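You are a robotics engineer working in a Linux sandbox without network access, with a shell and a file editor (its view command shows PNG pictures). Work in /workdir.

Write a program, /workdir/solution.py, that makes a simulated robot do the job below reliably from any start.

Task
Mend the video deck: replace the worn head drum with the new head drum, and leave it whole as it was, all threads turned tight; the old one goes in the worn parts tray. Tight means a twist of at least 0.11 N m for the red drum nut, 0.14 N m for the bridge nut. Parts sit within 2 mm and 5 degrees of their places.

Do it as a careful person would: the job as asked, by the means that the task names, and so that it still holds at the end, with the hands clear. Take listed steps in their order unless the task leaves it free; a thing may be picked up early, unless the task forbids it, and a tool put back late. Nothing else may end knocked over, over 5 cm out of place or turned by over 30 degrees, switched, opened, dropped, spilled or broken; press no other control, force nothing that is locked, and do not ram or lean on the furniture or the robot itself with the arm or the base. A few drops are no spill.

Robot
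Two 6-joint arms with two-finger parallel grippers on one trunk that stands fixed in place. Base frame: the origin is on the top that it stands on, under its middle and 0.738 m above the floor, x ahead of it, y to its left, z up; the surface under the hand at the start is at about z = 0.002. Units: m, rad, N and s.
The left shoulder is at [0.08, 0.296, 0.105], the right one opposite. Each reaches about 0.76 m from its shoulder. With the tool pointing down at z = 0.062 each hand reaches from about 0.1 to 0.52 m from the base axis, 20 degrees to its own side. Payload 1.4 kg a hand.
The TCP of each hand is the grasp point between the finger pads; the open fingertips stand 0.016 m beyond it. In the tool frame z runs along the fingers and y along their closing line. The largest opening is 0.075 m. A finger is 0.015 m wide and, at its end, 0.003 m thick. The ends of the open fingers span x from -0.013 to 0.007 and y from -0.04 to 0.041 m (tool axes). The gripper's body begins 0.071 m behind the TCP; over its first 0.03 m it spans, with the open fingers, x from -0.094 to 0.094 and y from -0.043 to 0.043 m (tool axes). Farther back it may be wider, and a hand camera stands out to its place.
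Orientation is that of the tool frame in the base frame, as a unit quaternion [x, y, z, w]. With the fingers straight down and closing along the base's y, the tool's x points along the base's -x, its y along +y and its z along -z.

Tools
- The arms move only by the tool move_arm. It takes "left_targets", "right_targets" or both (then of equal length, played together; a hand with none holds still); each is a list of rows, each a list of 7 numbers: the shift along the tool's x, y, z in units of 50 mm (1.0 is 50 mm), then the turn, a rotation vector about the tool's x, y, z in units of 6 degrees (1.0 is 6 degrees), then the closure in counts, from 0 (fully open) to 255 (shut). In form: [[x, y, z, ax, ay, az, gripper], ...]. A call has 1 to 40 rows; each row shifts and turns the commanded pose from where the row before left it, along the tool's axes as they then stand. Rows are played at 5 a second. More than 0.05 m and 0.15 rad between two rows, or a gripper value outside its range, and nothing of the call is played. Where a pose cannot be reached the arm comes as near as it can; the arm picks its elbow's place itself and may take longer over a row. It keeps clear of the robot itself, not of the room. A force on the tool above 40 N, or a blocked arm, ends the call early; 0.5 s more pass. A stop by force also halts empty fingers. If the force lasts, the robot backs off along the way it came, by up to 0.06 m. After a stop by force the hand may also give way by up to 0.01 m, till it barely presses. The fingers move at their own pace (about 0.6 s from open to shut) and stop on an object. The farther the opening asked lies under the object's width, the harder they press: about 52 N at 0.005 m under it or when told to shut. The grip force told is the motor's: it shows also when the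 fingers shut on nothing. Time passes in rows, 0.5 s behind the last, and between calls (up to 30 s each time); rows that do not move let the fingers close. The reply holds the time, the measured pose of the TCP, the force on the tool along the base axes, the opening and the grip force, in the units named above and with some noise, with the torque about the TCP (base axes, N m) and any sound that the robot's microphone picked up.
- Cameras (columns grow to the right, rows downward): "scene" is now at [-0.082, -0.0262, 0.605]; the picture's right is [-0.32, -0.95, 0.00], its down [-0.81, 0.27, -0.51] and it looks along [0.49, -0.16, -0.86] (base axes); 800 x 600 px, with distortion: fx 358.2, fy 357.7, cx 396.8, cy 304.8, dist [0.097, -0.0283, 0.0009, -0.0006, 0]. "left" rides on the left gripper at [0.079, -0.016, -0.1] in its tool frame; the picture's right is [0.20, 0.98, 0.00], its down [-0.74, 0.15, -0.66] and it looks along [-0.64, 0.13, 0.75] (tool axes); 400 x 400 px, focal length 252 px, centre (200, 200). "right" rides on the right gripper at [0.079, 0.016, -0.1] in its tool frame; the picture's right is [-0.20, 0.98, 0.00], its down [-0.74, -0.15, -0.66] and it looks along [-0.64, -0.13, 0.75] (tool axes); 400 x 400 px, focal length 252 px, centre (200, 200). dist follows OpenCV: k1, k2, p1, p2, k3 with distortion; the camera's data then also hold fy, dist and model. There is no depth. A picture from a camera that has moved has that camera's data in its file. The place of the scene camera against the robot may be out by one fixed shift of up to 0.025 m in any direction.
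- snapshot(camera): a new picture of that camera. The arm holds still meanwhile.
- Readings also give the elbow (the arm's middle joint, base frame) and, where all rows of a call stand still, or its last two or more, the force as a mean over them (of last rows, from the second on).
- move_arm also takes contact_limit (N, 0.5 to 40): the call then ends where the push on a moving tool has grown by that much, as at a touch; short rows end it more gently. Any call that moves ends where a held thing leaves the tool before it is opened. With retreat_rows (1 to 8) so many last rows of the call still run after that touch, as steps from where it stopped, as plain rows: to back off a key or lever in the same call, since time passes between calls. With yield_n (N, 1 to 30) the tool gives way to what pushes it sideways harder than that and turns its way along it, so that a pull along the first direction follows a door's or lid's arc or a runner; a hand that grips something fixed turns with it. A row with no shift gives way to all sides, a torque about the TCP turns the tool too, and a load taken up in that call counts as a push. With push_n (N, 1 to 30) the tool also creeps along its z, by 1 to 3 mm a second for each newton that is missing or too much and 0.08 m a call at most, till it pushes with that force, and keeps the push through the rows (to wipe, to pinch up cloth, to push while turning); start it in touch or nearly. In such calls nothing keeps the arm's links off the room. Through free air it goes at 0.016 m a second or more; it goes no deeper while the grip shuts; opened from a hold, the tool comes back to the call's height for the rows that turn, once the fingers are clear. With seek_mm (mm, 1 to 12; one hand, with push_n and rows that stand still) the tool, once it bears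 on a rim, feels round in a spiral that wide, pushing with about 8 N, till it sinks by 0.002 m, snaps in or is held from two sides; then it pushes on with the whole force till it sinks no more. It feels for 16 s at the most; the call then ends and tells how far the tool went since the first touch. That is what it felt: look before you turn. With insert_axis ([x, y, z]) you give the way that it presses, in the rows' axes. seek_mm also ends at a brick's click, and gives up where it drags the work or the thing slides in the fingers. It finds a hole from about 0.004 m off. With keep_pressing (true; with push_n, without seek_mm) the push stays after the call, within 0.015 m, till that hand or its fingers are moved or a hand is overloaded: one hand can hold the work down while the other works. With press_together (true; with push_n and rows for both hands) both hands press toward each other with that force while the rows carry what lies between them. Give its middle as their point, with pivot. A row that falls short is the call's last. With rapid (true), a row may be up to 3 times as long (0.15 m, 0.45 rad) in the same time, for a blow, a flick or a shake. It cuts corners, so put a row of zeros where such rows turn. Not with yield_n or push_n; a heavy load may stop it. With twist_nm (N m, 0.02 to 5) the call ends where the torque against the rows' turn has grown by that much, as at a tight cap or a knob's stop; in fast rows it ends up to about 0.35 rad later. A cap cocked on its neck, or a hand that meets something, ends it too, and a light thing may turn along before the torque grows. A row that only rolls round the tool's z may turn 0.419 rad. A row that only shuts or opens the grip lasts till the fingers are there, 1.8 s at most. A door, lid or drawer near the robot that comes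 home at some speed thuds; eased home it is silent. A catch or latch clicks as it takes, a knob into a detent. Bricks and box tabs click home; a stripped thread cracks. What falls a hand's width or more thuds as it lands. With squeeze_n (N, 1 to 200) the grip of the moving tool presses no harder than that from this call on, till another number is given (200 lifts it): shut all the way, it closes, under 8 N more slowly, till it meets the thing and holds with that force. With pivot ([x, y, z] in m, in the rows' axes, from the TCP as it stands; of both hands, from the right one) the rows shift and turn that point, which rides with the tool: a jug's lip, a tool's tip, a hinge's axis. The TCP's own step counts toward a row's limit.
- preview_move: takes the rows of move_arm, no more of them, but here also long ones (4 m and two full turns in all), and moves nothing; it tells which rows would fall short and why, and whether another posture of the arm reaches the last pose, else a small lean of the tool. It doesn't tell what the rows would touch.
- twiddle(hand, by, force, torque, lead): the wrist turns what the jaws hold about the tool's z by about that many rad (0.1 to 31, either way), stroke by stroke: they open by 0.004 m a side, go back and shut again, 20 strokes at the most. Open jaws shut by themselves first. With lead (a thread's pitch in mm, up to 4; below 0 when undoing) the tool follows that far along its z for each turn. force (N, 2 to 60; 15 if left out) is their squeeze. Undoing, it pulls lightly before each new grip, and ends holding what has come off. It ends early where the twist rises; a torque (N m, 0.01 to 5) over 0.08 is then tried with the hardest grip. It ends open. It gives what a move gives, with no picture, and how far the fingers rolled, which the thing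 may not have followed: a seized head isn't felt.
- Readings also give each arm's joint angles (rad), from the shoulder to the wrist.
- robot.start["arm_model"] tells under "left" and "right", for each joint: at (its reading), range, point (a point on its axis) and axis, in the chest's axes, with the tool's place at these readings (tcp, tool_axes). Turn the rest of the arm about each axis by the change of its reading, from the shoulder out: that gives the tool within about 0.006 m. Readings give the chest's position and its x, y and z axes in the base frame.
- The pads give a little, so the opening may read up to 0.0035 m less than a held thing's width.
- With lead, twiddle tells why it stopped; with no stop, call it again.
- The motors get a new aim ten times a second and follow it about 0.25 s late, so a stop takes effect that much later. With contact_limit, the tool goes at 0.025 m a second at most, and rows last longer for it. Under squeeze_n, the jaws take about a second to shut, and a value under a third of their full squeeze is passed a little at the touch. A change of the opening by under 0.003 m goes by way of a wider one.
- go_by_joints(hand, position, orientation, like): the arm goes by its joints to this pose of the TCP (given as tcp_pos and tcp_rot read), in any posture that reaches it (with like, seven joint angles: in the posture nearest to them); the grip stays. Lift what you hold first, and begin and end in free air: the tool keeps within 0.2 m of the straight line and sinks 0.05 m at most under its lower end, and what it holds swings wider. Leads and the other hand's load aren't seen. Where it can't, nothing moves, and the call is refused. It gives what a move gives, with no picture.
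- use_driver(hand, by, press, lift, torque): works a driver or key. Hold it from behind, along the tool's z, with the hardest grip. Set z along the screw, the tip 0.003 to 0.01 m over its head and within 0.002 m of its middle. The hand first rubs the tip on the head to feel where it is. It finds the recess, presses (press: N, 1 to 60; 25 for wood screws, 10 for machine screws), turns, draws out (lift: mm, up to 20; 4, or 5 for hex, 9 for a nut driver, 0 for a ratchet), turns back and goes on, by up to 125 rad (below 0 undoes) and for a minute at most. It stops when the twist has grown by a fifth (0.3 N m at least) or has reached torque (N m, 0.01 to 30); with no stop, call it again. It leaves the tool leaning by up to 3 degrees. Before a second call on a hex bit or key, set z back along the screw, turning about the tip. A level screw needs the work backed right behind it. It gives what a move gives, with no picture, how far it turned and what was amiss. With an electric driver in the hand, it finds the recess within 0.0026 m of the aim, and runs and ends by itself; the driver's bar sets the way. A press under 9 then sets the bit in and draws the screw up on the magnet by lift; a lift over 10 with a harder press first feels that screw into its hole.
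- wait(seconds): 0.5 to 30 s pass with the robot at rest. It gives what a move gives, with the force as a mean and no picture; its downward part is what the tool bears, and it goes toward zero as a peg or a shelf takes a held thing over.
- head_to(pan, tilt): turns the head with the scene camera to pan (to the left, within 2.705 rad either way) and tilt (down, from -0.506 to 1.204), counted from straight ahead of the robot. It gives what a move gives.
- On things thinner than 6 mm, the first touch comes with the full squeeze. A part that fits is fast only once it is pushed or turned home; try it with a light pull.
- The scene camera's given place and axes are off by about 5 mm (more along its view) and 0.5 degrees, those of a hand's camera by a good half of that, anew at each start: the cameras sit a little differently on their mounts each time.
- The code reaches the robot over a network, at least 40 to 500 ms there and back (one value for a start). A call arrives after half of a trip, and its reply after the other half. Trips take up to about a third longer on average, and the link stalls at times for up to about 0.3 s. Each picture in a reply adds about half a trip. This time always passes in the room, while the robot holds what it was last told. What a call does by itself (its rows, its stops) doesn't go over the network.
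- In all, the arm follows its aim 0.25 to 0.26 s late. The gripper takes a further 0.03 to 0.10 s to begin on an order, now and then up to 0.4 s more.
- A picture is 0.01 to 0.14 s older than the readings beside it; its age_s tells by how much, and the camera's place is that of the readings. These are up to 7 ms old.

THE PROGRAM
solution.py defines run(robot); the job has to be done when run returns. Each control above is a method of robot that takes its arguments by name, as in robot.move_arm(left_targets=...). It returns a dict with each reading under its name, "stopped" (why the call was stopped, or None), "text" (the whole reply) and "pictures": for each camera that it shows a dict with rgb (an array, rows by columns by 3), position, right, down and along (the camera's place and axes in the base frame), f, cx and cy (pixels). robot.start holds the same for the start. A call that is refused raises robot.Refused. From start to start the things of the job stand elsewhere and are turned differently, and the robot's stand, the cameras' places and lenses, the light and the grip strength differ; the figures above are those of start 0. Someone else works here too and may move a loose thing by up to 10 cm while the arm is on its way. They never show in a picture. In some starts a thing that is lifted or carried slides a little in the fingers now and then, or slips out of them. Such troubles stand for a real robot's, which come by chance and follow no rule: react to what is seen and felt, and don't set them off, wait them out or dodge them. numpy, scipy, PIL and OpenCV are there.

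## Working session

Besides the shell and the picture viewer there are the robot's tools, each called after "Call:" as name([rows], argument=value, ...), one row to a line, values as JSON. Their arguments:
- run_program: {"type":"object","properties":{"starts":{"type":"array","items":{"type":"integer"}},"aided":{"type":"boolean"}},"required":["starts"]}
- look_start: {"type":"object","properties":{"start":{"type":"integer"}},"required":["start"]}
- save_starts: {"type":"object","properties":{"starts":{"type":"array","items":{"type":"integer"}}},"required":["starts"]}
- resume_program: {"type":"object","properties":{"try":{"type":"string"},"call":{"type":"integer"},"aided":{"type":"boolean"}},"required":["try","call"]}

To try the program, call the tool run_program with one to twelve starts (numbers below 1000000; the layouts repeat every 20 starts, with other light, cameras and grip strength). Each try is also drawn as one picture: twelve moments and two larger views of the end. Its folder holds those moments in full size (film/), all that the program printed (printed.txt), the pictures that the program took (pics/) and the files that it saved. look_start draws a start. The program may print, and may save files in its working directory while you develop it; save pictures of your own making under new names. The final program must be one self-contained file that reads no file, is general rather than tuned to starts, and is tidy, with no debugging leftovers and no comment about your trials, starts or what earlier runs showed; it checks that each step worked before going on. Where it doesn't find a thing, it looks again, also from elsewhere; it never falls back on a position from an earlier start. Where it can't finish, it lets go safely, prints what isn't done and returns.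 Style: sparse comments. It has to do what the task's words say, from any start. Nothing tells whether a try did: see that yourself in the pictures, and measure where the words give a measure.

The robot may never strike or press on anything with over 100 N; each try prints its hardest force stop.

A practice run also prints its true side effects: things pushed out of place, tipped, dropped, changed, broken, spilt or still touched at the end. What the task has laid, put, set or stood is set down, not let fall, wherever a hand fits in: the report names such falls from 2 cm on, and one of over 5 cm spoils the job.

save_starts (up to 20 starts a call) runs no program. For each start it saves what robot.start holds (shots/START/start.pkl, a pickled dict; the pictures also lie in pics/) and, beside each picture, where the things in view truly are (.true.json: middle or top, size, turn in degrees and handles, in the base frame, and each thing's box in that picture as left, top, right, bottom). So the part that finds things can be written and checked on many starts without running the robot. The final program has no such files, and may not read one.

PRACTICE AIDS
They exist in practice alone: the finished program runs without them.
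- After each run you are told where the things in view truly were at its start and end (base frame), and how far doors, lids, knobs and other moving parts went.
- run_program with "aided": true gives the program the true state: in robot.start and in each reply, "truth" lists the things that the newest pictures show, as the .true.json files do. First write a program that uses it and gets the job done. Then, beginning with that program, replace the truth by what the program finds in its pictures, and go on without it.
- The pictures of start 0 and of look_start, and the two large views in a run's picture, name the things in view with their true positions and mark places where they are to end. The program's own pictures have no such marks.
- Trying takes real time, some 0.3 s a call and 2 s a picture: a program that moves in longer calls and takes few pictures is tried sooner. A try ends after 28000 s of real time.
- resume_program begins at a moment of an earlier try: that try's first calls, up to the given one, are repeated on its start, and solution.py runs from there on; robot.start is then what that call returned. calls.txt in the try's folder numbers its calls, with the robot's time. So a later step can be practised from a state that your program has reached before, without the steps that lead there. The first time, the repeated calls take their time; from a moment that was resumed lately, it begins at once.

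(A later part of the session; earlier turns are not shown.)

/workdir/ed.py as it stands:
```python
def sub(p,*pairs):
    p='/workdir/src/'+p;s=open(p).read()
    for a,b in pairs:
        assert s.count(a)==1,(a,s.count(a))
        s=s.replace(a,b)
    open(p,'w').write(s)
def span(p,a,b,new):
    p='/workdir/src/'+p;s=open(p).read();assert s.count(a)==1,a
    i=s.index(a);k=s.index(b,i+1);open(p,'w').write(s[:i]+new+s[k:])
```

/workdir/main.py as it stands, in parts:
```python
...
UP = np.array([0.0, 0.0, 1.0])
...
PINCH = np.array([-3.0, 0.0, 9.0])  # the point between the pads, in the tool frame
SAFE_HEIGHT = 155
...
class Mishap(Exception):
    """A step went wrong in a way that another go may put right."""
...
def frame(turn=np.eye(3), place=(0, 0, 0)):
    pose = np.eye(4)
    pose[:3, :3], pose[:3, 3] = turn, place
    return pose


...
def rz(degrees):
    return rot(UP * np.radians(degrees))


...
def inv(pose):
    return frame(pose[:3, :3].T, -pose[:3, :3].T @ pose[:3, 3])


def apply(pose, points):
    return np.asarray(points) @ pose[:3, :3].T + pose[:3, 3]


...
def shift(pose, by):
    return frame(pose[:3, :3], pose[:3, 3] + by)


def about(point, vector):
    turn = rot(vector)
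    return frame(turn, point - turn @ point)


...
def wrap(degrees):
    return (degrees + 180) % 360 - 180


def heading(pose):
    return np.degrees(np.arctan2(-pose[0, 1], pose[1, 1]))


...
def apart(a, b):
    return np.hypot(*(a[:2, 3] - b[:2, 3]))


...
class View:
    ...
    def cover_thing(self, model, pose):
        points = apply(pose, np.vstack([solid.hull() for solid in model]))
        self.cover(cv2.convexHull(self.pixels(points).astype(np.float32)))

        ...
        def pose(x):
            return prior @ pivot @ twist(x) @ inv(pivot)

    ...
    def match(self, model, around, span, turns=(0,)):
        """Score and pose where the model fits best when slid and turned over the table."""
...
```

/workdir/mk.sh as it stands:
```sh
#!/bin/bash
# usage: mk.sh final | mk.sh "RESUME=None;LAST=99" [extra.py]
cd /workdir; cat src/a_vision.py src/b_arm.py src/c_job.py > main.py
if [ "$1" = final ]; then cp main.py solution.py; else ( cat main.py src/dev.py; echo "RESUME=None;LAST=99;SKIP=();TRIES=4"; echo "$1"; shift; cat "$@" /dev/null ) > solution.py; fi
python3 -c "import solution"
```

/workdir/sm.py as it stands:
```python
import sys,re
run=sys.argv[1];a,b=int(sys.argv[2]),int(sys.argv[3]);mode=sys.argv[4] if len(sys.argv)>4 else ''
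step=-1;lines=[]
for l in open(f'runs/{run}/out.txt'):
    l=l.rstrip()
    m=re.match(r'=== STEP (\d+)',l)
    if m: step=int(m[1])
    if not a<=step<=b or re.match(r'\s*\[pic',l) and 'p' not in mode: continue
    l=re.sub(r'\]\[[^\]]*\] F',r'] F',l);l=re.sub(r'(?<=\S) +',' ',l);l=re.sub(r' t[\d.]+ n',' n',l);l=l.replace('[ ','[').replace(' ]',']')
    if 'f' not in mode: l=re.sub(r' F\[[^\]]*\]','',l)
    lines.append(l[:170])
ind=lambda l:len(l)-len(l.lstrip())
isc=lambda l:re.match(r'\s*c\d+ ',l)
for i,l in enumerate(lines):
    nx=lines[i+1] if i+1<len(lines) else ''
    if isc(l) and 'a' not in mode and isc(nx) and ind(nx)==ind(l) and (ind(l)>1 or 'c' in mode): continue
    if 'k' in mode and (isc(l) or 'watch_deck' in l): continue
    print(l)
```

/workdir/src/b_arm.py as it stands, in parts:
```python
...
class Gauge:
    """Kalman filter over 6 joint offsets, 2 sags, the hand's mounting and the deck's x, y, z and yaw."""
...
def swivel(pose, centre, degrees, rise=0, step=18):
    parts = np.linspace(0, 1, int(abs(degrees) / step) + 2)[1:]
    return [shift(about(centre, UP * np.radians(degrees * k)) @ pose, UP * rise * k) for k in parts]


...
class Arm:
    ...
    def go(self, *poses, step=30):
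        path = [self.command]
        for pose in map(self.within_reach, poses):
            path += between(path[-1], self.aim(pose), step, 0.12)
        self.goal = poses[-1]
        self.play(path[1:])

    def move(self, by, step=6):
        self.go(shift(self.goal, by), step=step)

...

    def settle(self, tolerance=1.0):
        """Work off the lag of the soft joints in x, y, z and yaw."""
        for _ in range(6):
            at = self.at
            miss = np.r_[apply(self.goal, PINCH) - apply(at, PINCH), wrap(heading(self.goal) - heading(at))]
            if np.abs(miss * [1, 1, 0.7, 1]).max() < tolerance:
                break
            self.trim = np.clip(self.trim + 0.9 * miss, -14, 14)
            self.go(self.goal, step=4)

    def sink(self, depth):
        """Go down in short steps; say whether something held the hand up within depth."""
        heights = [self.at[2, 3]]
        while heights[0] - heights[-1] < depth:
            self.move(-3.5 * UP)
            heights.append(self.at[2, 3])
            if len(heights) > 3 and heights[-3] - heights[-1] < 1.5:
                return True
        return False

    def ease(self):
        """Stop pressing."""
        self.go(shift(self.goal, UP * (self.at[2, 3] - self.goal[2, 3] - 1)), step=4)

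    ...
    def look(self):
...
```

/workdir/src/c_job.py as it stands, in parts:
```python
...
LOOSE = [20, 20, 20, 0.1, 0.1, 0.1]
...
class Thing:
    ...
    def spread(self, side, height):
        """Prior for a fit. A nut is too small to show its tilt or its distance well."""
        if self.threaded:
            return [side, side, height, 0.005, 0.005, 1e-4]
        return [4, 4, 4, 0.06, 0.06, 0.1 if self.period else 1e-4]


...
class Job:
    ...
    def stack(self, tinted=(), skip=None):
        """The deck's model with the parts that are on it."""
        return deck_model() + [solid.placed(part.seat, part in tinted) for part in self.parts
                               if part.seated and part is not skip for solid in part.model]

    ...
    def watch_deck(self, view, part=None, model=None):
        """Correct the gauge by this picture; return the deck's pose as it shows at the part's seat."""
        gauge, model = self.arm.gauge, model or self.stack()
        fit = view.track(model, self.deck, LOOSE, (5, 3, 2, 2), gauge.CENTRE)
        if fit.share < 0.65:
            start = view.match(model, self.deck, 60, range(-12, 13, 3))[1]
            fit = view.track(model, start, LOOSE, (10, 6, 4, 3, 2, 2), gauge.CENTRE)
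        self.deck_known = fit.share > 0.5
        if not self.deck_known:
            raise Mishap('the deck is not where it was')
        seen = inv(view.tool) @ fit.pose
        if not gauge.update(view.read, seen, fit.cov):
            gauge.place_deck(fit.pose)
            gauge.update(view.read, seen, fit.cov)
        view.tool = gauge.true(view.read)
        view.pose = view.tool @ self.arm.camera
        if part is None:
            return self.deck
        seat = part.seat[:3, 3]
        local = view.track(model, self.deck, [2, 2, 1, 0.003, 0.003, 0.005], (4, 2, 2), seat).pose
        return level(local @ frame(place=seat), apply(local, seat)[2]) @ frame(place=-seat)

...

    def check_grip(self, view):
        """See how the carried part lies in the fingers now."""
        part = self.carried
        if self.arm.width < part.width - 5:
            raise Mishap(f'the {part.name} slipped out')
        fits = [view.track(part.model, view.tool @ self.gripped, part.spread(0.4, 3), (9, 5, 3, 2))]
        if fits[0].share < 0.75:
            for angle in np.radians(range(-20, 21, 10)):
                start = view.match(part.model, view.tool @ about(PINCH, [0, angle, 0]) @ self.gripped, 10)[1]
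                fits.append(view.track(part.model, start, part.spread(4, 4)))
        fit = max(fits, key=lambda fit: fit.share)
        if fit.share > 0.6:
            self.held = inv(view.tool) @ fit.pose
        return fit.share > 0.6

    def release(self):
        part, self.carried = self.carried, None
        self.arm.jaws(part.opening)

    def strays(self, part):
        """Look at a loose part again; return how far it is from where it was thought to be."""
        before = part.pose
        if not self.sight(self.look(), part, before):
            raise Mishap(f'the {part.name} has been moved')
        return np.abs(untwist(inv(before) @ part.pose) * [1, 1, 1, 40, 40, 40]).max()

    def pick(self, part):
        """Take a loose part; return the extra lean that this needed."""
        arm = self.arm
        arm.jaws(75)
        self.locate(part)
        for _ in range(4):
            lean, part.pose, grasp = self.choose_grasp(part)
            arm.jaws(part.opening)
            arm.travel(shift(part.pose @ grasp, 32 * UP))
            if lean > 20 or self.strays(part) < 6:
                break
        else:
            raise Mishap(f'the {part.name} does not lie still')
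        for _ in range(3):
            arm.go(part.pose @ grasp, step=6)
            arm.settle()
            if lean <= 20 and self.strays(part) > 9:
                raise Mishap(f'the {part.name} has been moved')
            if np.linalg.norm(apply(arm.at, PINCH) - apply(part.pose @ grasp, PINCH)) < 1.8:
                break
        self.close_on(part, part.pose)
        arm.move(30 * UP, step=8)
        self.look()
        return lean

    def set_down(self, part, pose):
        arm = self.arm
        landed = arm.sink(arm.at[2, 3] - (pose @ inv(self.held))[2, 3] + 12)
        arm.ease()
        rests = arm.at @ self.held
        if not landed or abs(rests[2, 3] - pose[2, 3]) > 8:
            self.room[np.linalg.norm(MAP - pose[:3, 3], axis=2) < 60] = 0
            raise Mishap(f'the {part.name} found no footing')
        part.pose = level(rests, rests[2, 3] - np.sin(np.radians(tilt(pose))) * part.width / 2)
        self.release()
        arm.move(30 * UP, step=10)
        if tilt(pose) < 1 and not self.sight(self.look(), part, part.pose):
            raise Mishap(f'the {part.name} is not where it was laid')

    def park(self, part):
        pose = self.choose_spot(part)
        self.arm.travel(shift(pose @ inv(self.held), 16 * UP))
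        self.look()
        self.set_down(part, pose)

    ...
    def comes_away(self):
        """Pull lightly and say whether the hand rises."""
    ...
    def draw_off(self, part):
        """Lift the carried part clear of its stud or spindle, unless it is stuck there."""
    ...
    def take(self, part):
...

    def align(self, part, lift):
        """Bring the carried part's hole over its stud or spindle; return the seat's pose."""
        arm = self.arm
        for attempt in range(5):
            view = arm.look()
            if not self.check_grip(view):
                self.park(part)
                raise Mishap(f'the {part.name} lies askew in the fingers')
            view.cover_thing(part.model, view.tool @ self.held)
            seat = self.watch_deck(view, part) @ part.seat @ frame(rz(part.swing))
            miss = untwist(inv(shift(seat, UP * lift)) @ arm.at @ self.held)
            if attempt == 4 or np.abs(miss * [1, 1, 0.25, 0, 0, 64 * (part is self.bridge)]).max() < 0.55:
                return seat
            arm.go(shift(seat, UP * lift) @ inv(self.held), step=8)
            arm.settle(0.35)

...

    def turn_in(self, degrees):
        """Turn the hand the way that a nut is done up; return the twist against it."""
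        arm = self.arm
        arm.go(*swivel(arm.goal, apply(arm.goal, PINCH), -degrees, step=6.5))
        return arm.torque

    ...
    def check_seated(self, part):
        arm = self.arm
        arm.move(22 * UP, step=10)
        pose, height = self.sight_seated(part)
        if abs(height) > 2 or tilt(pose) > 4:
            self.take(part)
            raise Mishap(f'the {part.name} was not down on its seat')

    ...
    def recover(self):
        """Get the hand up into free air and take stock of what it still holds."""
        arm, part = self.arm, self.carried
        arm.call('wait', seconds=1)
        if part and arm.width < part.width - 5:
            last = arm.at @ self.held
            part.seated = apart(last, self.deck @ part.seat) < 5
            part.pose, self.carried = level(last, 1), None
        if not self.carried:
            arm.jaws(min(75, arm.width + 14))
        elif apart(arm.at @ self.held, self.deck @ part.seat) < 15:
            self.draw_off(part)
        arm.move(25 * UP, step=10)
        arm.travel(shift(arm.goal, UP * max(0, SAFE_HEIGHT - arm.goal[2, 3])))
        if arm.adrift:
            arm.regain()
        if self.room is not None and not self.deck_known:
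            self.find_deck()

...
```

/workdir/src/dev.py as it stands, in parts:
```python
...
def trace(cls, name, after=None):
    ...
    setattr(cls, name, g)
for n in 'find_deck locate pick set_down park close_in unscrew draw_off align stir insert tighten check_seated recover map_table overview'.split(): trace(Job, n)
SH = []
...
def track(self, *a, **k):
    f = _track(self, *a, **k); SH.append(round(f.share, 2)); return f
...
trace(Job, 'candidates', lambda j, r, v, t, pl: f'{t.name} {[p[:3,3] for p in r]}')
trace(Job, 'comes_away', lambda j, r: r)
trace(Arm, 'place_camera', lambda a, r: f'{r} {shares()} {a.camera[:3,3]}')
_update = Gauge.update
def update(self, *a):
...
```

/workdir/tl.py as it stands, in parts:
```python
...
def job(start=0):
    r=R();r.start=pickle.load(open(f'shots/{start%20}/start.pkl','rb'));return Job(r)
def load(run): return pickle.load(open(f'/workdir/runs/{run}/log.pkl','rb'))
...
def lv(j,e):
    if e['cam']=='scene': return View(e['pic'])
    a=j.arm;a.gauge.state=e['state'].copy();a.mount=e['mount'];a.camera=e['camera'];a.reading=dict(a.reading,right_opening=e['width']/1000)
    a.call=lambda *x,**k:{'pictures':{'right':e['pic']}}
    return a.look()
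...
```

```bash
cd /workdir && cat > gs.py <<'E'
import sys,re
for run in sys.argv[1:]:
    out=[];cur=None
    for l in open(f'runs/{run}/out.txt'):
        l=l.strip()
        m=re.match(r'carry (.*?) \[.*\] \[(.*?)\] \[(.*?)\]$',l)
        if m: cur=[m[1],[list(map(float,(m[2]+' '+m[3]).split()))]];out.append(cur)
        m=re.match(r'check_grip True \[.*\] \[(.*?)\] \[(.*?)\]$',l)
        if m and cur: cur[1].append(list(map(float,(m[1]+' '+m[2]).split())))
    import numpy as np
    s=[]
    for n,v in out:
        v=np.array(v);d=v-v[0];d[:,3:]=(d[:,3:]+180)%360-180
        k=np.abs(d[:,:3]).max(1).argmax()
        s.append(f"{n.split()[-1] if 'nut' not in n else n[:2]+'nut'}({d[k,0]:.1f},{d[k,2]:.1f},{np.abs(d[:,3:5]).max():.0f}°)")
    print(run,' '.join(s))
E
python3 gs.py 016_start{0,1,2,3} 017_start{0,1,2,3} 018_start{1,4,5,6}
```

```text
016_start0 
016_start1 
016_start2 
016_start3 
017_start0 finut(0.0,-0.4,0°) senut(0.0,-0.5,0°) bridge(0.0,0.0,1°) drnut(0.0,-0.1,0°) rotor(-0.4,0.5,0°) drum(0.3,-0.2,0°) drum(0.1,-0.1,0°) rotor(0.4,-0.5,1°) drnut(0.1,0.1,0°)
017_start1 finut(0.0,-0.1,0°) senut(1.8,-1.0,9°) bridge(-0.1,0.4,0°) drnut(-0.2,-4.6,0°) rotor(0.0,-0.2,1°) drum(0.2,-0.1,0°)
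017_start2 finut(-0.1,0.0,0°) senut(0.0,0.1,0°) bridge(-0.1,0.6,0°) drnut(0.0,-0.2,0°) rotor(-0.5,0.5,0°) drum(0.1,-0.1,0°) drum(-0.1,0.2,0°) rotor(-0.1,0.2,1°) drnut(0.1,-0.1,0°) bridge(-0.1,0.5,1°) senut(0.0,0.2,0°) finut(0.0,0.2,0°)
017_start3 finut(-0.1,-0.8,0°) senut(-4.7,1.1,0°) bridge(0.0,0.3,0°) drnut(-0.1,-0.9,0°) rotor(-0.8,0.9,1°) drum(0.2,-0.1,0°) drum(0.0,0.0,0°) drum(0.2,-0.1,1°) rotor(0.3,-0.4,1°) drnut(0.1,0.2,0°) bridge(-0.5,0.4,1°) senut(0.2,0.6,0°) finut(0.0,0.7,0°)
018_start1 finut(-0.1,-0.4,0°) senut(-0.1,-0.1,0°) bridge(-0.1,0.4,0°) drnut(0.1,-0.1,0°) rotor(-0.3,0.2,0°) drum(1.5,1.7,1°) drum(0.0,0.1,0°) rotor(0.5,-0.7,1°) drnut(0.0,1.3,0°) bridge(0.3,-0.7,1°) senut(0.0,0.2,0°) finut(-0.1,0.3,0°)
018_start4 finut(-0.1,-0.5,0°) senut(-0.1,-0.1,0°) bridge(0.0,0.4,0°) drnut(-3.3,-0.5,0°) rotor(-0.6,0.6,0°) drum(0.3,-0.3,0°) drum(0.0,0.2,0°) rotor(0.3,-0.3,1°) drnut(-0.1,0.2,0°) bridge(0.3,3.8,2°) senut(0.0,0.1,0°) finut(0.2,1.6,0°)
018_start5 finut(-0.2,-0.6,0°) senut(-1.7,2.3,0°) bridge(-0.1,0.2,0°) drnut(0.0,-0.4,0°) rotor(-0.6,0.6,0°) drum(0.3,-0.1,1°) drum(0.0,0.0,0°) drum(-2.4,0.9,1°) rotor(-0.3,0.5,1°) drnut(6.5,-3.8,18°) drnut(3.9,-2.9,9°) bridge(0.3,-0.1,1°) senut(0.1,0.4,0°) finut(6.6,-1.2,10°)
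018_start6 finut(-0.1,0.1,0°) senut(0.1,2.1,0°) bridge(0.2,2.1,1°) drnut(0.0,-0.3,0°) rotor(-0.4,0.5,0°) drum(2.2,1.6,2°) drum(0.1,0.1,0°) rotor(0.0,-0.1,0°) rotor(0.4,-0.3,1°) drnut(0.0,0.1,0°) bridge(0.1,0.1,0°) senut(0.0,0.5,0°) finut(0.0,0.5,0°)
```

```bash
cd /workdir && cp -r src src_018 && cat > p19.py <<'E'
from ed import *
span('b_arm.py','    def settle(self','    def sink(self','''    def correct(self):
        """Allow for the lag of the soft joints in the moves to come; return it in x, y, z and yaw."""
        at = self.at
        miss = np.r_[apply(self.goal, PINCH) - apply(at, PINCH), wrap(heading(self.goal) - heading(at))]
        self.trim = np.clip(self.trim + 0.9 * miss, -10, 10)
        return miss

    def settle(self):
        for _ in range(5):
            trim = self.trim
            if np.abs(self.correct() * [1, 1, 0.7, 1]).max() < 1:
                self.trim = trim
                break
            self.go(self.goal, step=4)

    def lift(self, height):
        self.trim[2] = 0
        self.move(height * UP, step=10)

''')
span('c_job.py','    def check_grip(self','    def release(self','''    def check_grip(self, view):
        """See how the carried part lies in the fingers now."""
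        part = self.carried
        if self.arm.width < part.width - 5:
            raise Mishap(f'the {part.name} slipped out')
        fit = view.track(part.model, view.tool @ self.gripped, part.spread(0.4, 3), (9, 5, 3, 2))
        if fit.share < 0.55:
            starts = [view.match(part.model, view.tool @ about(PINCH, [0, angle, 0]) @ self.gripped, 10)[1]
                      for angle in ([0] if part.threaded else np.radians(range(-20, 21, 10)))]
            fit = max((view.track(part.model, start, part.spread(3, 4)) for start in starts),
                      key=lambda fit: fit.share)
        if fit.share >= 0.55:
            self.held = inv(view.tool) @ fit.pose

''')
span('c_job.py','    def align(self','    def turn_in(self','''    def steer_down(self, part, aside):
        """Bring the carried part down on its stud or spindle; return the seat's pose.

        Going down all the while keeps the joints' friction one way, so corrections take effect.
        """
        arm = self.arm
        for lift in 13, 10, 7, 4, 1:
            seat = self.watch_deck(self.look(), part) @ part.seat @ frame(rz(part.swing))
            target, now = shift(seat, aside + UP * (part.entry + lift)), arm.goal @ self.held
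            if lift < 13:
                target[:3, :3] = rz(heading(target) - heading(now)) @ now[:3, :3]
            arm.go(target @ inv(self.held), step=8)
            arm.correct()
        return seat

    def goes_on(self, part, aside):
        """Try once to get the carried part down on its seat, or a nut's thread to take."""
        arm = self.arm
        tool = self.deck @ part.seat @ frame(rz(part.swing)) @ inv(self.held)
        tool = shift(tool, UP * max(SAFE_HEIGHT - 10 - tool[2, 3], part.entry + 24))
        (arm.travel if apart(arm.goal, tool) > 20 else arm.go)(tool)
        seat = self.steer_down(part, aside)
        arm.sink((arm.at @ self.held)[2, 3] - seat[2, 3] + 4)
        if part.threaded:
            arm.go(*swivel(arm.goal, (arm.at @ self.held)[:3, 3], -2 * part.swing, step=6.5))
            return not self.comes_away()
        if (arm.at @ self.held)[2, 3] - seat[2, 3] > 2:
            return False
        arm.move(-4 * UP)
        return True

    def insert(self, part):
        for aside in [0 * UP] * 2 + [rz(self.deck_bearing + way) @ [1.4, 0, 0] for way in (0, 180, 90, 270)]:
            if self.goes_on(part, aside):
                self.arm.ease()
                part.seated = True
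                return self.release()
            self.draw_off(part)
        self.park(part)
        raise Mishap(f'the {part.name} does not go on')

'''.replace('self.deck_bearing','part.bearing + part.swing'))
sub('c_job.py',
('''        gauge, model = self.arm.gauge, model or self.stack()
        fit = view.track(model,''','''        gauge, model = self.arm.gauge, model or self.stack(tinted=[self.bridge] if part in self.nuts else [])
        fit = view.track(model,'''),
('local = view.track(model, self.deck,','local = view.track(self.stack(), self.deck,'),
('''            if lean <= 20 and self.strays(part) > 9:
                raise Mishap(f'the {part.name} has been moved')
''','''            if lean > 20:
                break
            if self.strays(part) > 9:
                raise Mishap(f'the {part.name} has been moved')
'''),
('arm.move(30 * UP, step=8)','arm.lift(30)'),
('arm.move(30 * UP, step=10)','arm.lift(30)'),
('arm.move(22 * UP, step=10)','arm.lift(22)'),
('arm.move(25 * UP, step=10)','arm.lift(25)'),
('''        arm = self.arm
        while (arm.at @ self.held)[2, 3] < part.seat[2, 3] + part.entry + 4:''','''        arm = self.arm
        arm.trim[2] = 0
        while (arm.at @ self.held)[2, 3] < part.seat[2, 3] + part.entry + 4:'''),
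)
sub('dev.py',("draw_off align stir insert","draw_off steer_down insert"),
("trace(Job, 'comes_away', lambda j, r: r)","trace(Job, 'comes_away', lambda j, r: r)\ntrace(Job, 'goes_on', lambda j, r, p, a: f'{p.name} {r} aside {a}')\ntrace(Arm, 'correct', lambda a, r: f'miss {r} trim {a.trim}')"))
E
python3 p19.py && ./mk.sh "TRIES=4" && cat > t10.py <<'E'
from tl import *
import sys,re
for run in sys.argv[1:]:
    s=int(run.split('start')[1]);j=job(s);L=load(run)
    step=-1;st={}
    for l in open(f'runs/{run}/out.txt'):
        m=re.match(r'=== STEP (\d+)',l)
        if m: step=int(m[1])
        m=re.match(r'\s*\[pic (\d+)',l)
        if m: last=int(m[1])
        if 'watch_deck' in l or 'not where it was' in l: st[last]=step
    for k,step in st.items():
        if step not in (1,2,11,12): continue
        e=L[k];v=lv(j,e);j.nuts[0].seated=step==1 or (step==12 and not e['carried']);j.nuts[1].seated=step in(1,2,12) or not e['carried']
        part=j.nuts[0 if step in (1,12) else 1]
        if e['carried']: v.cover_thing(part.model,v.tool@e['held'])
        a=v.track(j.stack(),j.deck,LOOSE,(5,3,2,2),Gauge.CENTRE);b=v.track(j.stack([j.bridge]),j.deck,LOOSE,(5,3,2,2),Gauge.CENTRE)
        print(run,step,k,f'{a.share:.2f} {b.share:.2f}',apply(a.pose,part.seat[:3,3])-apply(b.pose,part.seat[:3,3]))
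E
export OMP_NUM_THREADS=1; python3 t10.py 018_start5 018_start6 | awk 'NR%2==0'
```

```text
018_start5 1 15 0.93 0.93 [-0.25  0.11  0.11]
018_start5 2 20 0.99 0.97 [ 0.3   0.38 -0.06]
018_start5 11 130 0.91 0.88 [ 0.18 -0.07 -0.21]
018_start5 11 132 0.96 0.87 [ 0.16 -0.   -0.15]
018_start5 11 134 0.91 0.96 [-0.16  0.03 -0.34]
018_start5 12 141 0.46 0.79 [ 0.26 -0.06 -0.1 ]
018_start5 12 144 0.93 0.88 [-0.17  0.39 -0.48]
018_start5 12 146 0.93 0.91 [-0.26 -0.07  0.12]
018_start5 12 148 0.85 0.83 [-0.13 -0.03  0.06]
018_start5 12 150 0.47 0.79 [ 0.19 -0.27 -0.  ]
018_start5 12 153 0.94 0.89 [-0.22  0.25 -0.36]
018_start5 12 155 0.94 0.91 [-0.23 -0.08  0.14]
018_start5 12 157 0.88 0.85 [-0.08 -0.01  0.01]
018_start5 12 159 0.47 0.79 [ 0.33 -0.09 -0.2 ]
018_start5 12 162 0.94 0.88 [-0.24  0.37 -0.49]
018_start5 12 164 0.94 0.92 [-0.16 -0.04  0.08]
018_start5 12 166 0.89 0.85 [-0.04  0.01  0.01]
018_start6 1 14 0.95 0.92 [-0.12 -0.05  0.07]
018_start6 2 19 0.99 0.96 [ 0.04  0.27 -0.13]
018_start6 11 102 0.98 0.94 [0.27 0.49 0.13]
018_start6 11 104 0.97 0.96 [0.46 0.55 0.02]
018_start6 12 112 0.95 0.93 [ 0.01  0.35 -0.07]
018_start6 12 114 0.97 0.93 [ 0.31  0.61 -0.12]
```

```bash
cd /workdir && for d in runs/008_* runs/018_*; do echo $d $(stat -c %y $d/pics/* | sort | head -1 | cut -c12-19) $(stat -c %y $d/film.png | cut -c12-19) $(ls $d | tr '\n' ' ' | cut -c1-80); done
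```

```text
runs/008_start14 00:00:00 00:00:00 calls.txt film film.png log.pkl pics printed.txt solution.py
runs/008_start21 00:00:00 00:00:00 calls.txt film film.png log.pkl pics printed.txt solution.py
runs/008_start3 00:00:00 00:00:00 calls.txt film film.png log.pkl pics printed.txt solution.py
runs/008_start30 00:00:00 00:00:00 calls.txt film film.png log.pkl pics printed.txt solution.py
runs/008_start7 00:00:00 00:00:00 calls.txt film film.png log.pkl pics printed.txt solution.py
runs/008_start8 00:00:00 00:00:00 calls.txt film film.png log.pkl pics printed.txt solution.py
runs/018_start1 00:00:00 00:00:00 calls.txt film film.png log.pkl out.txt pics printed.txt solution.py step0.pkl s
runs/018_start4 00:00:00 00:00:00 calls.txt film film.png log.pkl out.txt pics printed.txt solution.py step0.pkl s
runs/018_start5 00:00:00 00:00:00 calls.txt film film.png log.pkl out.txt pics printed.txt solution.py step0.pkl s
runs/018_start6 00:00:00 00:00:00 calls.txt film film.png log.pkl out.txt pics printed.txt solution.py step0.pkl s
```

Call:
run_program(starts=[7,8,9,10])

```text
start 7: the program ran to its end; ended at 1395 s after 578 calls; force stops 0; side effects: none; picture: runs/019_start7/film.png
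truly, at the start (base frame, m): video deck middle [0.424, -0.238, 0.056], turned -71.0 degrees; new head drum middle [0.385, -0.516, 0.011], turned 176.0 degrees; drum rotor middle [0.447, -0.229, 0.071], turned -71.0 degrees; earth bridge middle [0.447, -0.229, 0.097], turned -71.0 degrees; red drum nut middle [0.447, -0.229, 0.083], turned -71.0 degrees; bridge nut middle [0.426, -0.169, 0.11], turned -71.0 degrees; bridge nut middle [0.468, -0.29, 0.11], turned -71.0 degrees; worn head drum middle [0.447, -0.229, 0.055], turned -71.0 degrees; worn parts tray top [0.243, -0.077, 0.006], turned -50.0 degrees; drum pad middle [0.552, -0.413, 0.007], turned -45.0 degrees; worn parts tray middle [0.243, -0.077, 0.017], turned -50.0 degrees; video deck leaflet middle [0.592, -0.053, 0.135], turned -44.0 degrees
truly, at the end (base frame, m): video deck middle [0.423, -0.237, 0.056], turned -71.0 degrees; new head drum middle [0.447, -0.229, 0.055], turned 135.0 degrees; drum rotor middle [0.446, -0.229, 0.071], turned -32.0 degrees; earth bridge middle [0.447, -0.23, 0.097], turned -71.0 degrees; red drum nut middle [0.447, -0.229, 0.083], turned -46.0 degrees; bridge nut middle [0.426, -0.169, 0.11], turned 62.0 degrees; bridge nut middle [0.468, -0.29, 0.11], turned -6.0 degrees; worn head drum middle [0.244, -0.079, 0.017], turned 40.0 degrees; worn parts tray top [0.246, -0.08, 0.006], turned -50.0 degrees; worn parts tray middle [0.246, -0.08, 0.017], turned -50.0 degrees; video deck leaflet middle [0.592, -0.053, 0.135], turned -44.0 degrees
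all steps done
mishaps: []

start 8: the program ran to its end; ended at 1305 s after 644 calls; force stops 0; side effects: none; picture: runs/019_start8/film.png
truly, at the start (base frame, m): video deck middle [0.42, -0.242, 0.056], turned -70.0 degrees; drum rotor middle [0.443, -0.234, 0.071], turned -70.0 degrees; earth bridge middle [0.443, -0.234, 0.097], turned -70.0 degrees; red drum nut middle [0.443, -0.234, 0.083], turned -70.0 degrees; bridge nut middle [0.422, -0.173, 0.11], turned -70.0 degrees; bridge nut middle [0.465, -0.294, 0.11], turned -70.0 degrees; worn head drum middle [0.443, -0.234, 0.055], turned -70.0 degrees; worn parts tray top [0.256, -0.063, 0.006], turned -31.0 degrees; drum pad middle [0.562, -0.417, 0.007], turned -47.0 degrees; worn parts tray middle [0.256, -0.063, 0.017], turned -31.0 degrees; video deck leaflet middle [0.576, -0.013, 0.135], turned -42.0 degrees
truly, at the end (base frame, m): video deck middle [0.419, -0.242, 0.056], turned -70.0 degrees; new head drum middle [0.443, -0.233, 0.055], turned 107.0 degrees; drum rotor middle [0.442, -0.234, 0.071], turned -113.0 degrees; earth bridge middle [0.443, -0.234, 0.097], turned -70.0 degrees; bridge nut middle [0.421, -0.173, 0.11], turned 23.0 degrees; bridge nut middle [0.465, -0.294, 0.11], turned -4.0 degrees; worn head drum middle [0.256, -0.063, 0.017], turned 58.0 degrees; worn parts tray top [0.255, -0.063, 0.006], turned -31.0 degrees; video deck leaflet middle [0.576, -0.013, 0.135], turned -42.0 degrees; worn parts tray middle [0.255, -0.063, 0.017], turned -31.0 degrees
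all steps done
mishaps: ['the worn head drum is stuck call 224']

start 9: the program ran to its end; ended at 1393 s after 618 calls; force stops 0; side effects: none; picture: runs/019_start9/film.png
truly, at the start (base frame, m): video deck middle [0.368, -0.225, 0.056], turned -67.0 degrees; new head drum middle [0.605, -0.332, 0.022], turned -149.0 degrees; drum rotor middle [0.391, -0.216, 0.071], turned -67.0 degrees; earth bridge middle [0.391, -0.216, 0.097], turned -67.0 degrees; red drum nut middle [0.391, -0.216, 0.083], turned -67.0 degrees; bridge nut middle [0.367, -0.157, 0.11], turned -67.0 degrees; bridge nut middle [0.416, -0.275, 0.11], turned -68.0 degrees; worn head drum middle [0.391, -0.216, 0.055], turned -67.0 degrees; worn parts tray top [0.188, -0.057, 0.006], turned -35.0 degrees; drum pad middle [0.565, -0.354, 0.007], turned -59.0 degrees; video deck leaflet middle [0.606, -0.095, 0.135], turned -43.0 degrees; worn parts tray middle [0.188, -0.057, 0.017], turned -35.0 degrees
truly, at the end (base frame, m): video deck middle [0.367, -0.224, 0.056], turned -67.0 degrees; new head drum middle [0.389, -0.215, 0.055], turned -174.0 degrees; drum rotor middle [0.389, -0.215, 0.071], turned -80.0 degrees; earth bridge middle [0.389, -0.215, 0.097], turned -67.0 degrees; bridge nut middle [0.365, -0.155, 0.11], turned -18.0 degrees; bridge nut middle [0.415, -0.273, 0.11], turned -44.0 degrees; worn head drum middle [0.186, -0.054, 0.017], turned 55.0 degrees; worn parts tray top [0.188, -0.057, 0.006], turned -35.0 degrees; worn parts tray middle [0.188, -0.057, 0.017], turned -35.0 degrees
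all steps done
mishaps: []

start 10: the program ran to its end; ended at 1308 s after 580 calls; force stops 0; side effects: none; picture: runs/019_start10/film.png
truly, at the start (base frame, m): video deck middle [0.325, -0.251, 0.056], turned -34.0 degrees; new head drum middle [0.477, -0.433, 0.018], turned -13.0 degrees; drum rotor middle [0.339, -0.23, 0.071], turned -34.0 degrees; earth bridge middle [0.339, -0.23, 0.097], turned -34.0 degrees; red drum nut middle [0.339, -0.23, 0.083], turned -34.0 degrees; bridge nut middle [0.286, -0.194, 0.11], turned -34.0 degrees; bridge nut middle [0.392, -0.266, 0.11], turned -34.0 degrees; worn head drum middle [0.339, -0.23, 0.055], turned -34.0 degrees; worn parts tray top [0.192, -0.072, 0.006], turned -45.0 degrees; drum pad middle [0.516, -0.377, 0.007], turned -45.0 degrees; worn parts tray middle [0.192, -0.072, 0.017], turned -45.0 degrees; video deck leaflet middle [0.606, -0.056, 0.135], turned -43.0 degrees
truly, at the end (base frame, m): video deck middle [0.324, -0.25, 0.056], turned -34.0 degrees; new head drum middle [0.339, -0.229, 0.055], turned -2.0 degrees; drum rotor middle [0.338, -0.229, 0.071], turned -74.0 degrees; earth bridge middle [0.339, -0.23, 0.097], turned -34.0 degrees; bridge nut middle [0.285, -0.193, 0.11], turned 25.0 degrees; bridge nut middle [0.391, -0.265, 0.11], turned 23.0 degrees; worn head drum middle [0.187, -0.072, 0.017], turned 45.0 degrees; worn parts tray top [0.192, -0.072, 0.006], turned -45.0 degrees; worn parts tray middle [0.192, -0.072, 0.017], turned -45.0 degrees; video deck leaflet middle [0.606, -0.056, 0.135], turned -43.0 degrees
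all steps done
mishaps: []
```

```bash
cd /workdir && python3 sm.py 019_start8 6 6 a | head -50; for s in 7 8 9 10; do echo start $s; grep -E "goes_on|miss \[" runs/019_start$s/out.txt | awk '/goes_on/{print p4,"|",p3,"|",p2,"|",p1,"|",$0} /miss/{p4=p3;p3=p2;p2=p1;s=$0;sub(/.*miss /,"",s);sub(/ trim.*/,"",s);p1=s}' | sed 's/  */ /g; s/\[ /\[/g' | cut -c1-170; done
```

```text
=== STEP 6 put the worn head drum in the tray call 210 t 555.9 real 1054
close_in worn head drum
 c211 n1 deck[226. -156. 35.2] h-65.0 l0.8 lag[-1.3 0.3 -3.3] Mz0.01 w74.9
 c212 n17 deck[-0.3 24.3 145.8] h-69.7 l2.1 lag[-0.8 0.1 0.4] Mz0.04 w74.9
 watch_deck [0.93, 0.93] deck [415.8 -235.9 0.7] -69.81 res [0.2 -0.1 0.1] 0.01
 c214 n5 deck[0.6 24.6 76.7] h-69.7 l0.7 lag[-0.4 -0.7 2.7] Mz0.0 w74.9
  watch_deck [0.93, 0.93] deck [415.7 -236. 0.7] -69.81 res [-0.1 -0.5 0.] -0.02
 sight_seated worn head drum [0.88] h -0.64 [0.8 -0.4 -0.6] [0.1 -0.3 -0.]
 c216 n4 deck[0.8 25. 56.3] h-69.7 l0.7 lag[0.2 0.2 3.] Mz0.0 w74.9
 correct miss [-0.3 -0.2 -2.9 -0.1] trim [-0.3 -0.1 -2.6 -0.1]
 c217 n1 deck[0.6 24.8 53.8] h-69.7 l0.7 lag[0.3 0.4 3.1] Mz0.02 w74.9
 correct miss [-0.1 -0.3 -0.4 -0.1] trim [-0.4 -0.4 -3. -0.2]
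c218 n1 deck[0.6 24.8 51.2] h-69.9 l0.4 lag[0.3 0.4 0.5] Mz0.03 w61.9
carry worn head drum [0.88] [-1.8 -0.2 16.8] [179.7 0.2 180.]
draw_off worn head drum
 c220 n2 deck[-0.3 24.3 51.6] h-69.8 l0.4 lag[-0.4 1.1 -8.8] Mz0.09 w61.9
 c221 n2 deck[0.5 23.7 52.2] h-69.9 l0.4 lag[-0.7 0.2 -15.1] Mz0.02 w61.9
 c222 n2 deck[1.4 23.5 53.] h-70.0 l1.0 lag[-0.7 -0.7 -21.4] Mz-0.02 w61.9
 c223 n6 deck[1.7 24.8 52.5] h-70.1 l0.5 lag[0.7 -0.6 0.6] Mz-0.02 w61.2
 c224 n1 deck[1.6 25.2 52.1] h-70.0 l0.3 lag[1. -0.3 0.2] Mz-0.01 w74.9
 !! MISHAP the worn head drum is stuck call 224
recover
 c226 n1 deck[1.5 25. 52.] h-70.0 l0.3 lag[0.8 -0.3 0.1] Mz-0.01 w74.9
 c227 n3 deck[1.1 22.7 72.] h-70.0 l0.7 lag[-1.4 -0.7 -4.9] Mz-0.05 w74.9
 c228 n5 deck[1. 24.6 139.7] h-70.0 l1.6 lag[0.1 -0.1 -5.6] Mz-0.03 w74.9
close_in worn head drum
 c229 n1 deck[1. 24.6 139.7] h-70.0 l1.6 lag[0.1 -0.1 -5.6] Mz0.03 w74.9
 c230 n5 deck[0.2 25.4 75.7] h-69.8 l0.5 lag[0.4 -0. 1.8] Mz0.03 w74.9
  watch_deck [0.93, 0.93] deck [415.7 -236. 0.7] -69.81 res [-0.1 -0. -0.2] 0.01
 sight_seated worn head drum [0.86] h -0.57 [0.6 -0.5 -0.7] [0. -0.2 0.]
 c232 n4 deck[0.8 24.7 55.4] h-70.0 l0.5 lag[0.3 -0.2 2.2] Mz0.0 w74.9
 correct miss [-0.3 0.2 -2.1 0.2] trim [-0.2 0.2 -1.9 0.2]
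 c233 n1 deck[0.9 24.9 53.6] h-70.0 l0.5 lag[0.7 -0.3 2.3] Mz-0.01 w74.9
 correct miss [-0.5 0.2 -0.3 0.2] trim [-0.7 0.3 -2.2 0.4]
c234 n1 deck[0. 24.8 51.3] h-69.4 l0.3 lag[0.3 0.5 -0.] Mz-0.02 w61.9
carry worn head drum [0.87] [-2.5 -0.2 17.2] [179.9 0.3 -179.6]
draw_off worn head drum
 c236 n2 deck[0.1 23.5 52.] h-69.5 l0.3 lag[-0.9 0. -8.2] Mz0.0 w61.9
 c237 n2 deck[1. 23.9 53.2] h-69.6 l0.6 lag[-0.2 -0.7 -14.1] Mz-0.04 w61.6
 c238 n2 deck[0.7 24. 63.2] h-69.6 l1.0 lag[-0.1 -0.4 -11.2] Mz0.02 w61.2
 c239 n2 deck[0.5 24.1 75.] h-69.6 l0.6 lag[-0.1 -0.3 -6.3] Mz0.0 w61.2
 c240 n2 deck[0.6 23.9 81.8] h-69.6 l0.5 lag[-0.3 -0.3 -6.5] Mz0.0 w61.2
 c241 n2 deck[-0.5 24.5 88.2] h-69.4 l0.6 lag[-0.1 0.8 -7.1] Mz0.07 w61.2
 c242 n2 deck[0.2 23.3 95.8] h-69.6 l0.7 lag[-1. -0.2 -6.6] Mz-0.01 w61.2
locate tray
 c243 n34 deck[-226.7 -95.1 105.2] h52.2 l0.4 lag[1.2 -0.1 -4.1] Mz-0.04 w61.2
 check_grip None [0.92] [-2.3 -0.3 17.] [179.7 0. -179.6]
 sight tray True [0.75, 0.75, 0.67, 0.76] guess [247. -55.9 5.7] -> [248. -55. 6.7] [-0.8 -2.3 59.4]
c245 n2 deck[-227.2 -93.2 67.9] h58.8 l0.3 lag[1.6 -0.6 -0.] Mz-0.04 w61.2
check_grip None [0.95] [-2.4 -0.2 17.] [179.8 0.2 -179.6]
start 7
[-0.4 0. 0.2 0. ] | [0.9 0.3 2.1 0.1] | [0.7 0.1 -0.8 0. ] | [-1.4 0.1 -1.9 0. ] | goes_on new head drum True aside [0. 0. 0.]
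[-0.5 0.4 -1.3 0.5] | [0.2 0. 1.4 0.1] | [-0.8 -0. 1. -0.2] | [-0.2 -0.2 1.1 -0. ] | goes_on rotor True aside [0. 0. 0.]
[0.6 0.5 1.1 0.2] | [-0.6 0.2 -0.5 0.1] | [-0.2 -0.5 1.2 -0.1] | [-0.4 -0.6 0.2 -0.1] | goes_on drum nut True aside [0. 0. 0.]
[0.1 -0.5 -0.4 -0.1] | [0.1 -0.4 0.4 -0. ] | [-0.5 -0.6 0.4 0.1] | [-0.3 -0.1 0.8 0.1] | goes_on bridge True aside [0. 0. 0.]
[-0.2 0.4 0.3 0.2] | [-0.1 0.9 1.8 -0. ] | [-0.5 -0.9 -0.1 -0.2] | [0.6 -0.8 1.5 -0.3] | goes_on second bridge nut True aside [0. 0. 0.]
[-0.5 0.1 0.3 0. ] | [-0.6 0.2 -0.5 0.1] | [0.8 0.4 1.8 0.1] | [-0.3 0.1 -0. -0.2] | goes_on first bridge nut True aside [0. 0. 0.]
start 8
[0.1 0.5 0.7 0.1] | [-0.1 0.1 1. 0.2] | [0.2 -0.6 -0.4 -0. ] | [-0.7 0.4 0.4 0.1] | goes_on new head drum True aside [0. 0. 0.]
[0.1 0.5 0.1 0.1] | [0.3 0.1 0.7 -0.1] | [-0.7 0.4 -0.9 -0.1] | [0.7 -0.9 -0.2 -0.2] | goes_on rotor True aside [0. 0. 0.]
[-0.4 -0. 0.4 0. ] | [0. 0.5 1. 0.1] | [-0.1 0.3 0.7 0.1] | [-0.4 0. -0.9 0.1] | goes_on drum nut True aside [0. 0. 0.]
[0. 0.9 -0.1 0.2] | [-0.8 -1. -1.8 0. ] | [0.1 -0.4 1.9 0. ] | [0.4 -0.3 0.4 -0.2] | goes_on bridge True aside [0. 0. 0.]
[0. 0.8 -1.4 0.3] | [-1.1 -0.2 2.2 0.1] | [2. 2.9 -0.1 -0.2] | [2.3 3.3 -1.8 -0.1] | goes_on second bridge nut True aside [0. 0. 0.]
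[-0.6 -0.1 0.3 0. ] | [-0.1 -0.1 2.3 0.1] | [0.6 0.6 0.6 0.1] | [-0.5 -0.6 -1.1 0.1] | goes_on first bridge nut True aside [0. 0. 0.]
start 9
[0. 0.8 -0.4 0.1] | [0.4 -0. -0.1 0.1] | [-0.3 -0.8 0.5 -0.3] | [-0.8 0.5 -1.1 -0. ] | goes_on new head drum True aside [0. 0. 0.]
[1.1 0.5 -0.4 0.1] | [-0.7 0.3 -1.3 0.1] | [-0.6 -0.3 -1.2 0.1] | [-0.2 0.3 0.8 -0.1] | goes_on rotor True aside [0. 0. 0.]
[-0.4 -0. -0.1 0.1] | [0.5 -0.1 0.9 0.1] | [0.1 -0.4 -0.4 0.1] | [0.1 0. -0.6 0. ] | goes_on drum nut True aside [0. 0. 0.]
[0.5 0.1 -1. 0.1] | [0.2 -0.3 0.1 -0. ] | [-0.4 -0.2 -0.6 0.1] | [-0.1 -0.9 1.4 -0.1] | goes_on bridge True aside [0. 0. 0.]
[-0.2 0.6 0.3 0.1] | [0.2 0.2 1.4 0.1] | [-0.1 -0.3 -0.9 -0.1] | [0.1 -0.1 0.9 -0.1] | goes_on second bridge nut True aside [0. 0. 0.]
[-0.5 -0.7 1.3 0. ] | [0.8 0.6 1. 0.1] | [-0.1 0.1 -0.6 0. ] | [-0.5 -0.4 0.2 0. ] | goes_on first bridge nut True aside [0. 0. 0.]
start 10
[0.6 0.8 0.2 -0.4] | [0.6 0.2 -2.1 0. ] | [0.1 0.4 -1.4 -0. ] | [-0.3 0.5 0.8 0.1] | goes_on new head drum True aside [0. 0. 0.]
[-0.3 -0.6 -1.3 -0.2] | [0.2 0.3 -0.2 -0. ] | [-1. 0.3 -0.6 -0.1] | [0.2 0.6 -0. 0.1] | goes_on rotor True aside [0. 0. 0.]
[-0.2 -0.8 -2.2 -0.4] | [0.4 -0.2 0.8 -0.1] | [0.4 0.5 0.4 -0.1] | [0.3 -0.4 -0. -0.3] | goes_on drum nut True aside [0. 0. 0.]
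[0.7 -0.2 -0.4 -0.2] | [0.5 0.2 -0.4 -0. ] | [-0.6 -0.4 -0.3 0.2] | [-0.3 0.4 0.4 0.1] | goes_on bridge True aside [0. 0. 0.]
[0.9 -0.1 -0.5 -0.5] | [-0.6 -0.7 -0.1 0.2] | [-0. -0.1 0.5 0.3] | [0.7 0. 0.4 -0.1] | goes_on second bridge nut True aside [0. 0. 0.]
[1.4 0.9 0.1 0. ] | [-0.4 -1. -2.2 -0.3] | [-0. -0.2 1.4 -0. ] | [-0.7 -0.2 -0.8 -0. ] | goes_on first bridge nut True aside [0. 0. 0.]
```

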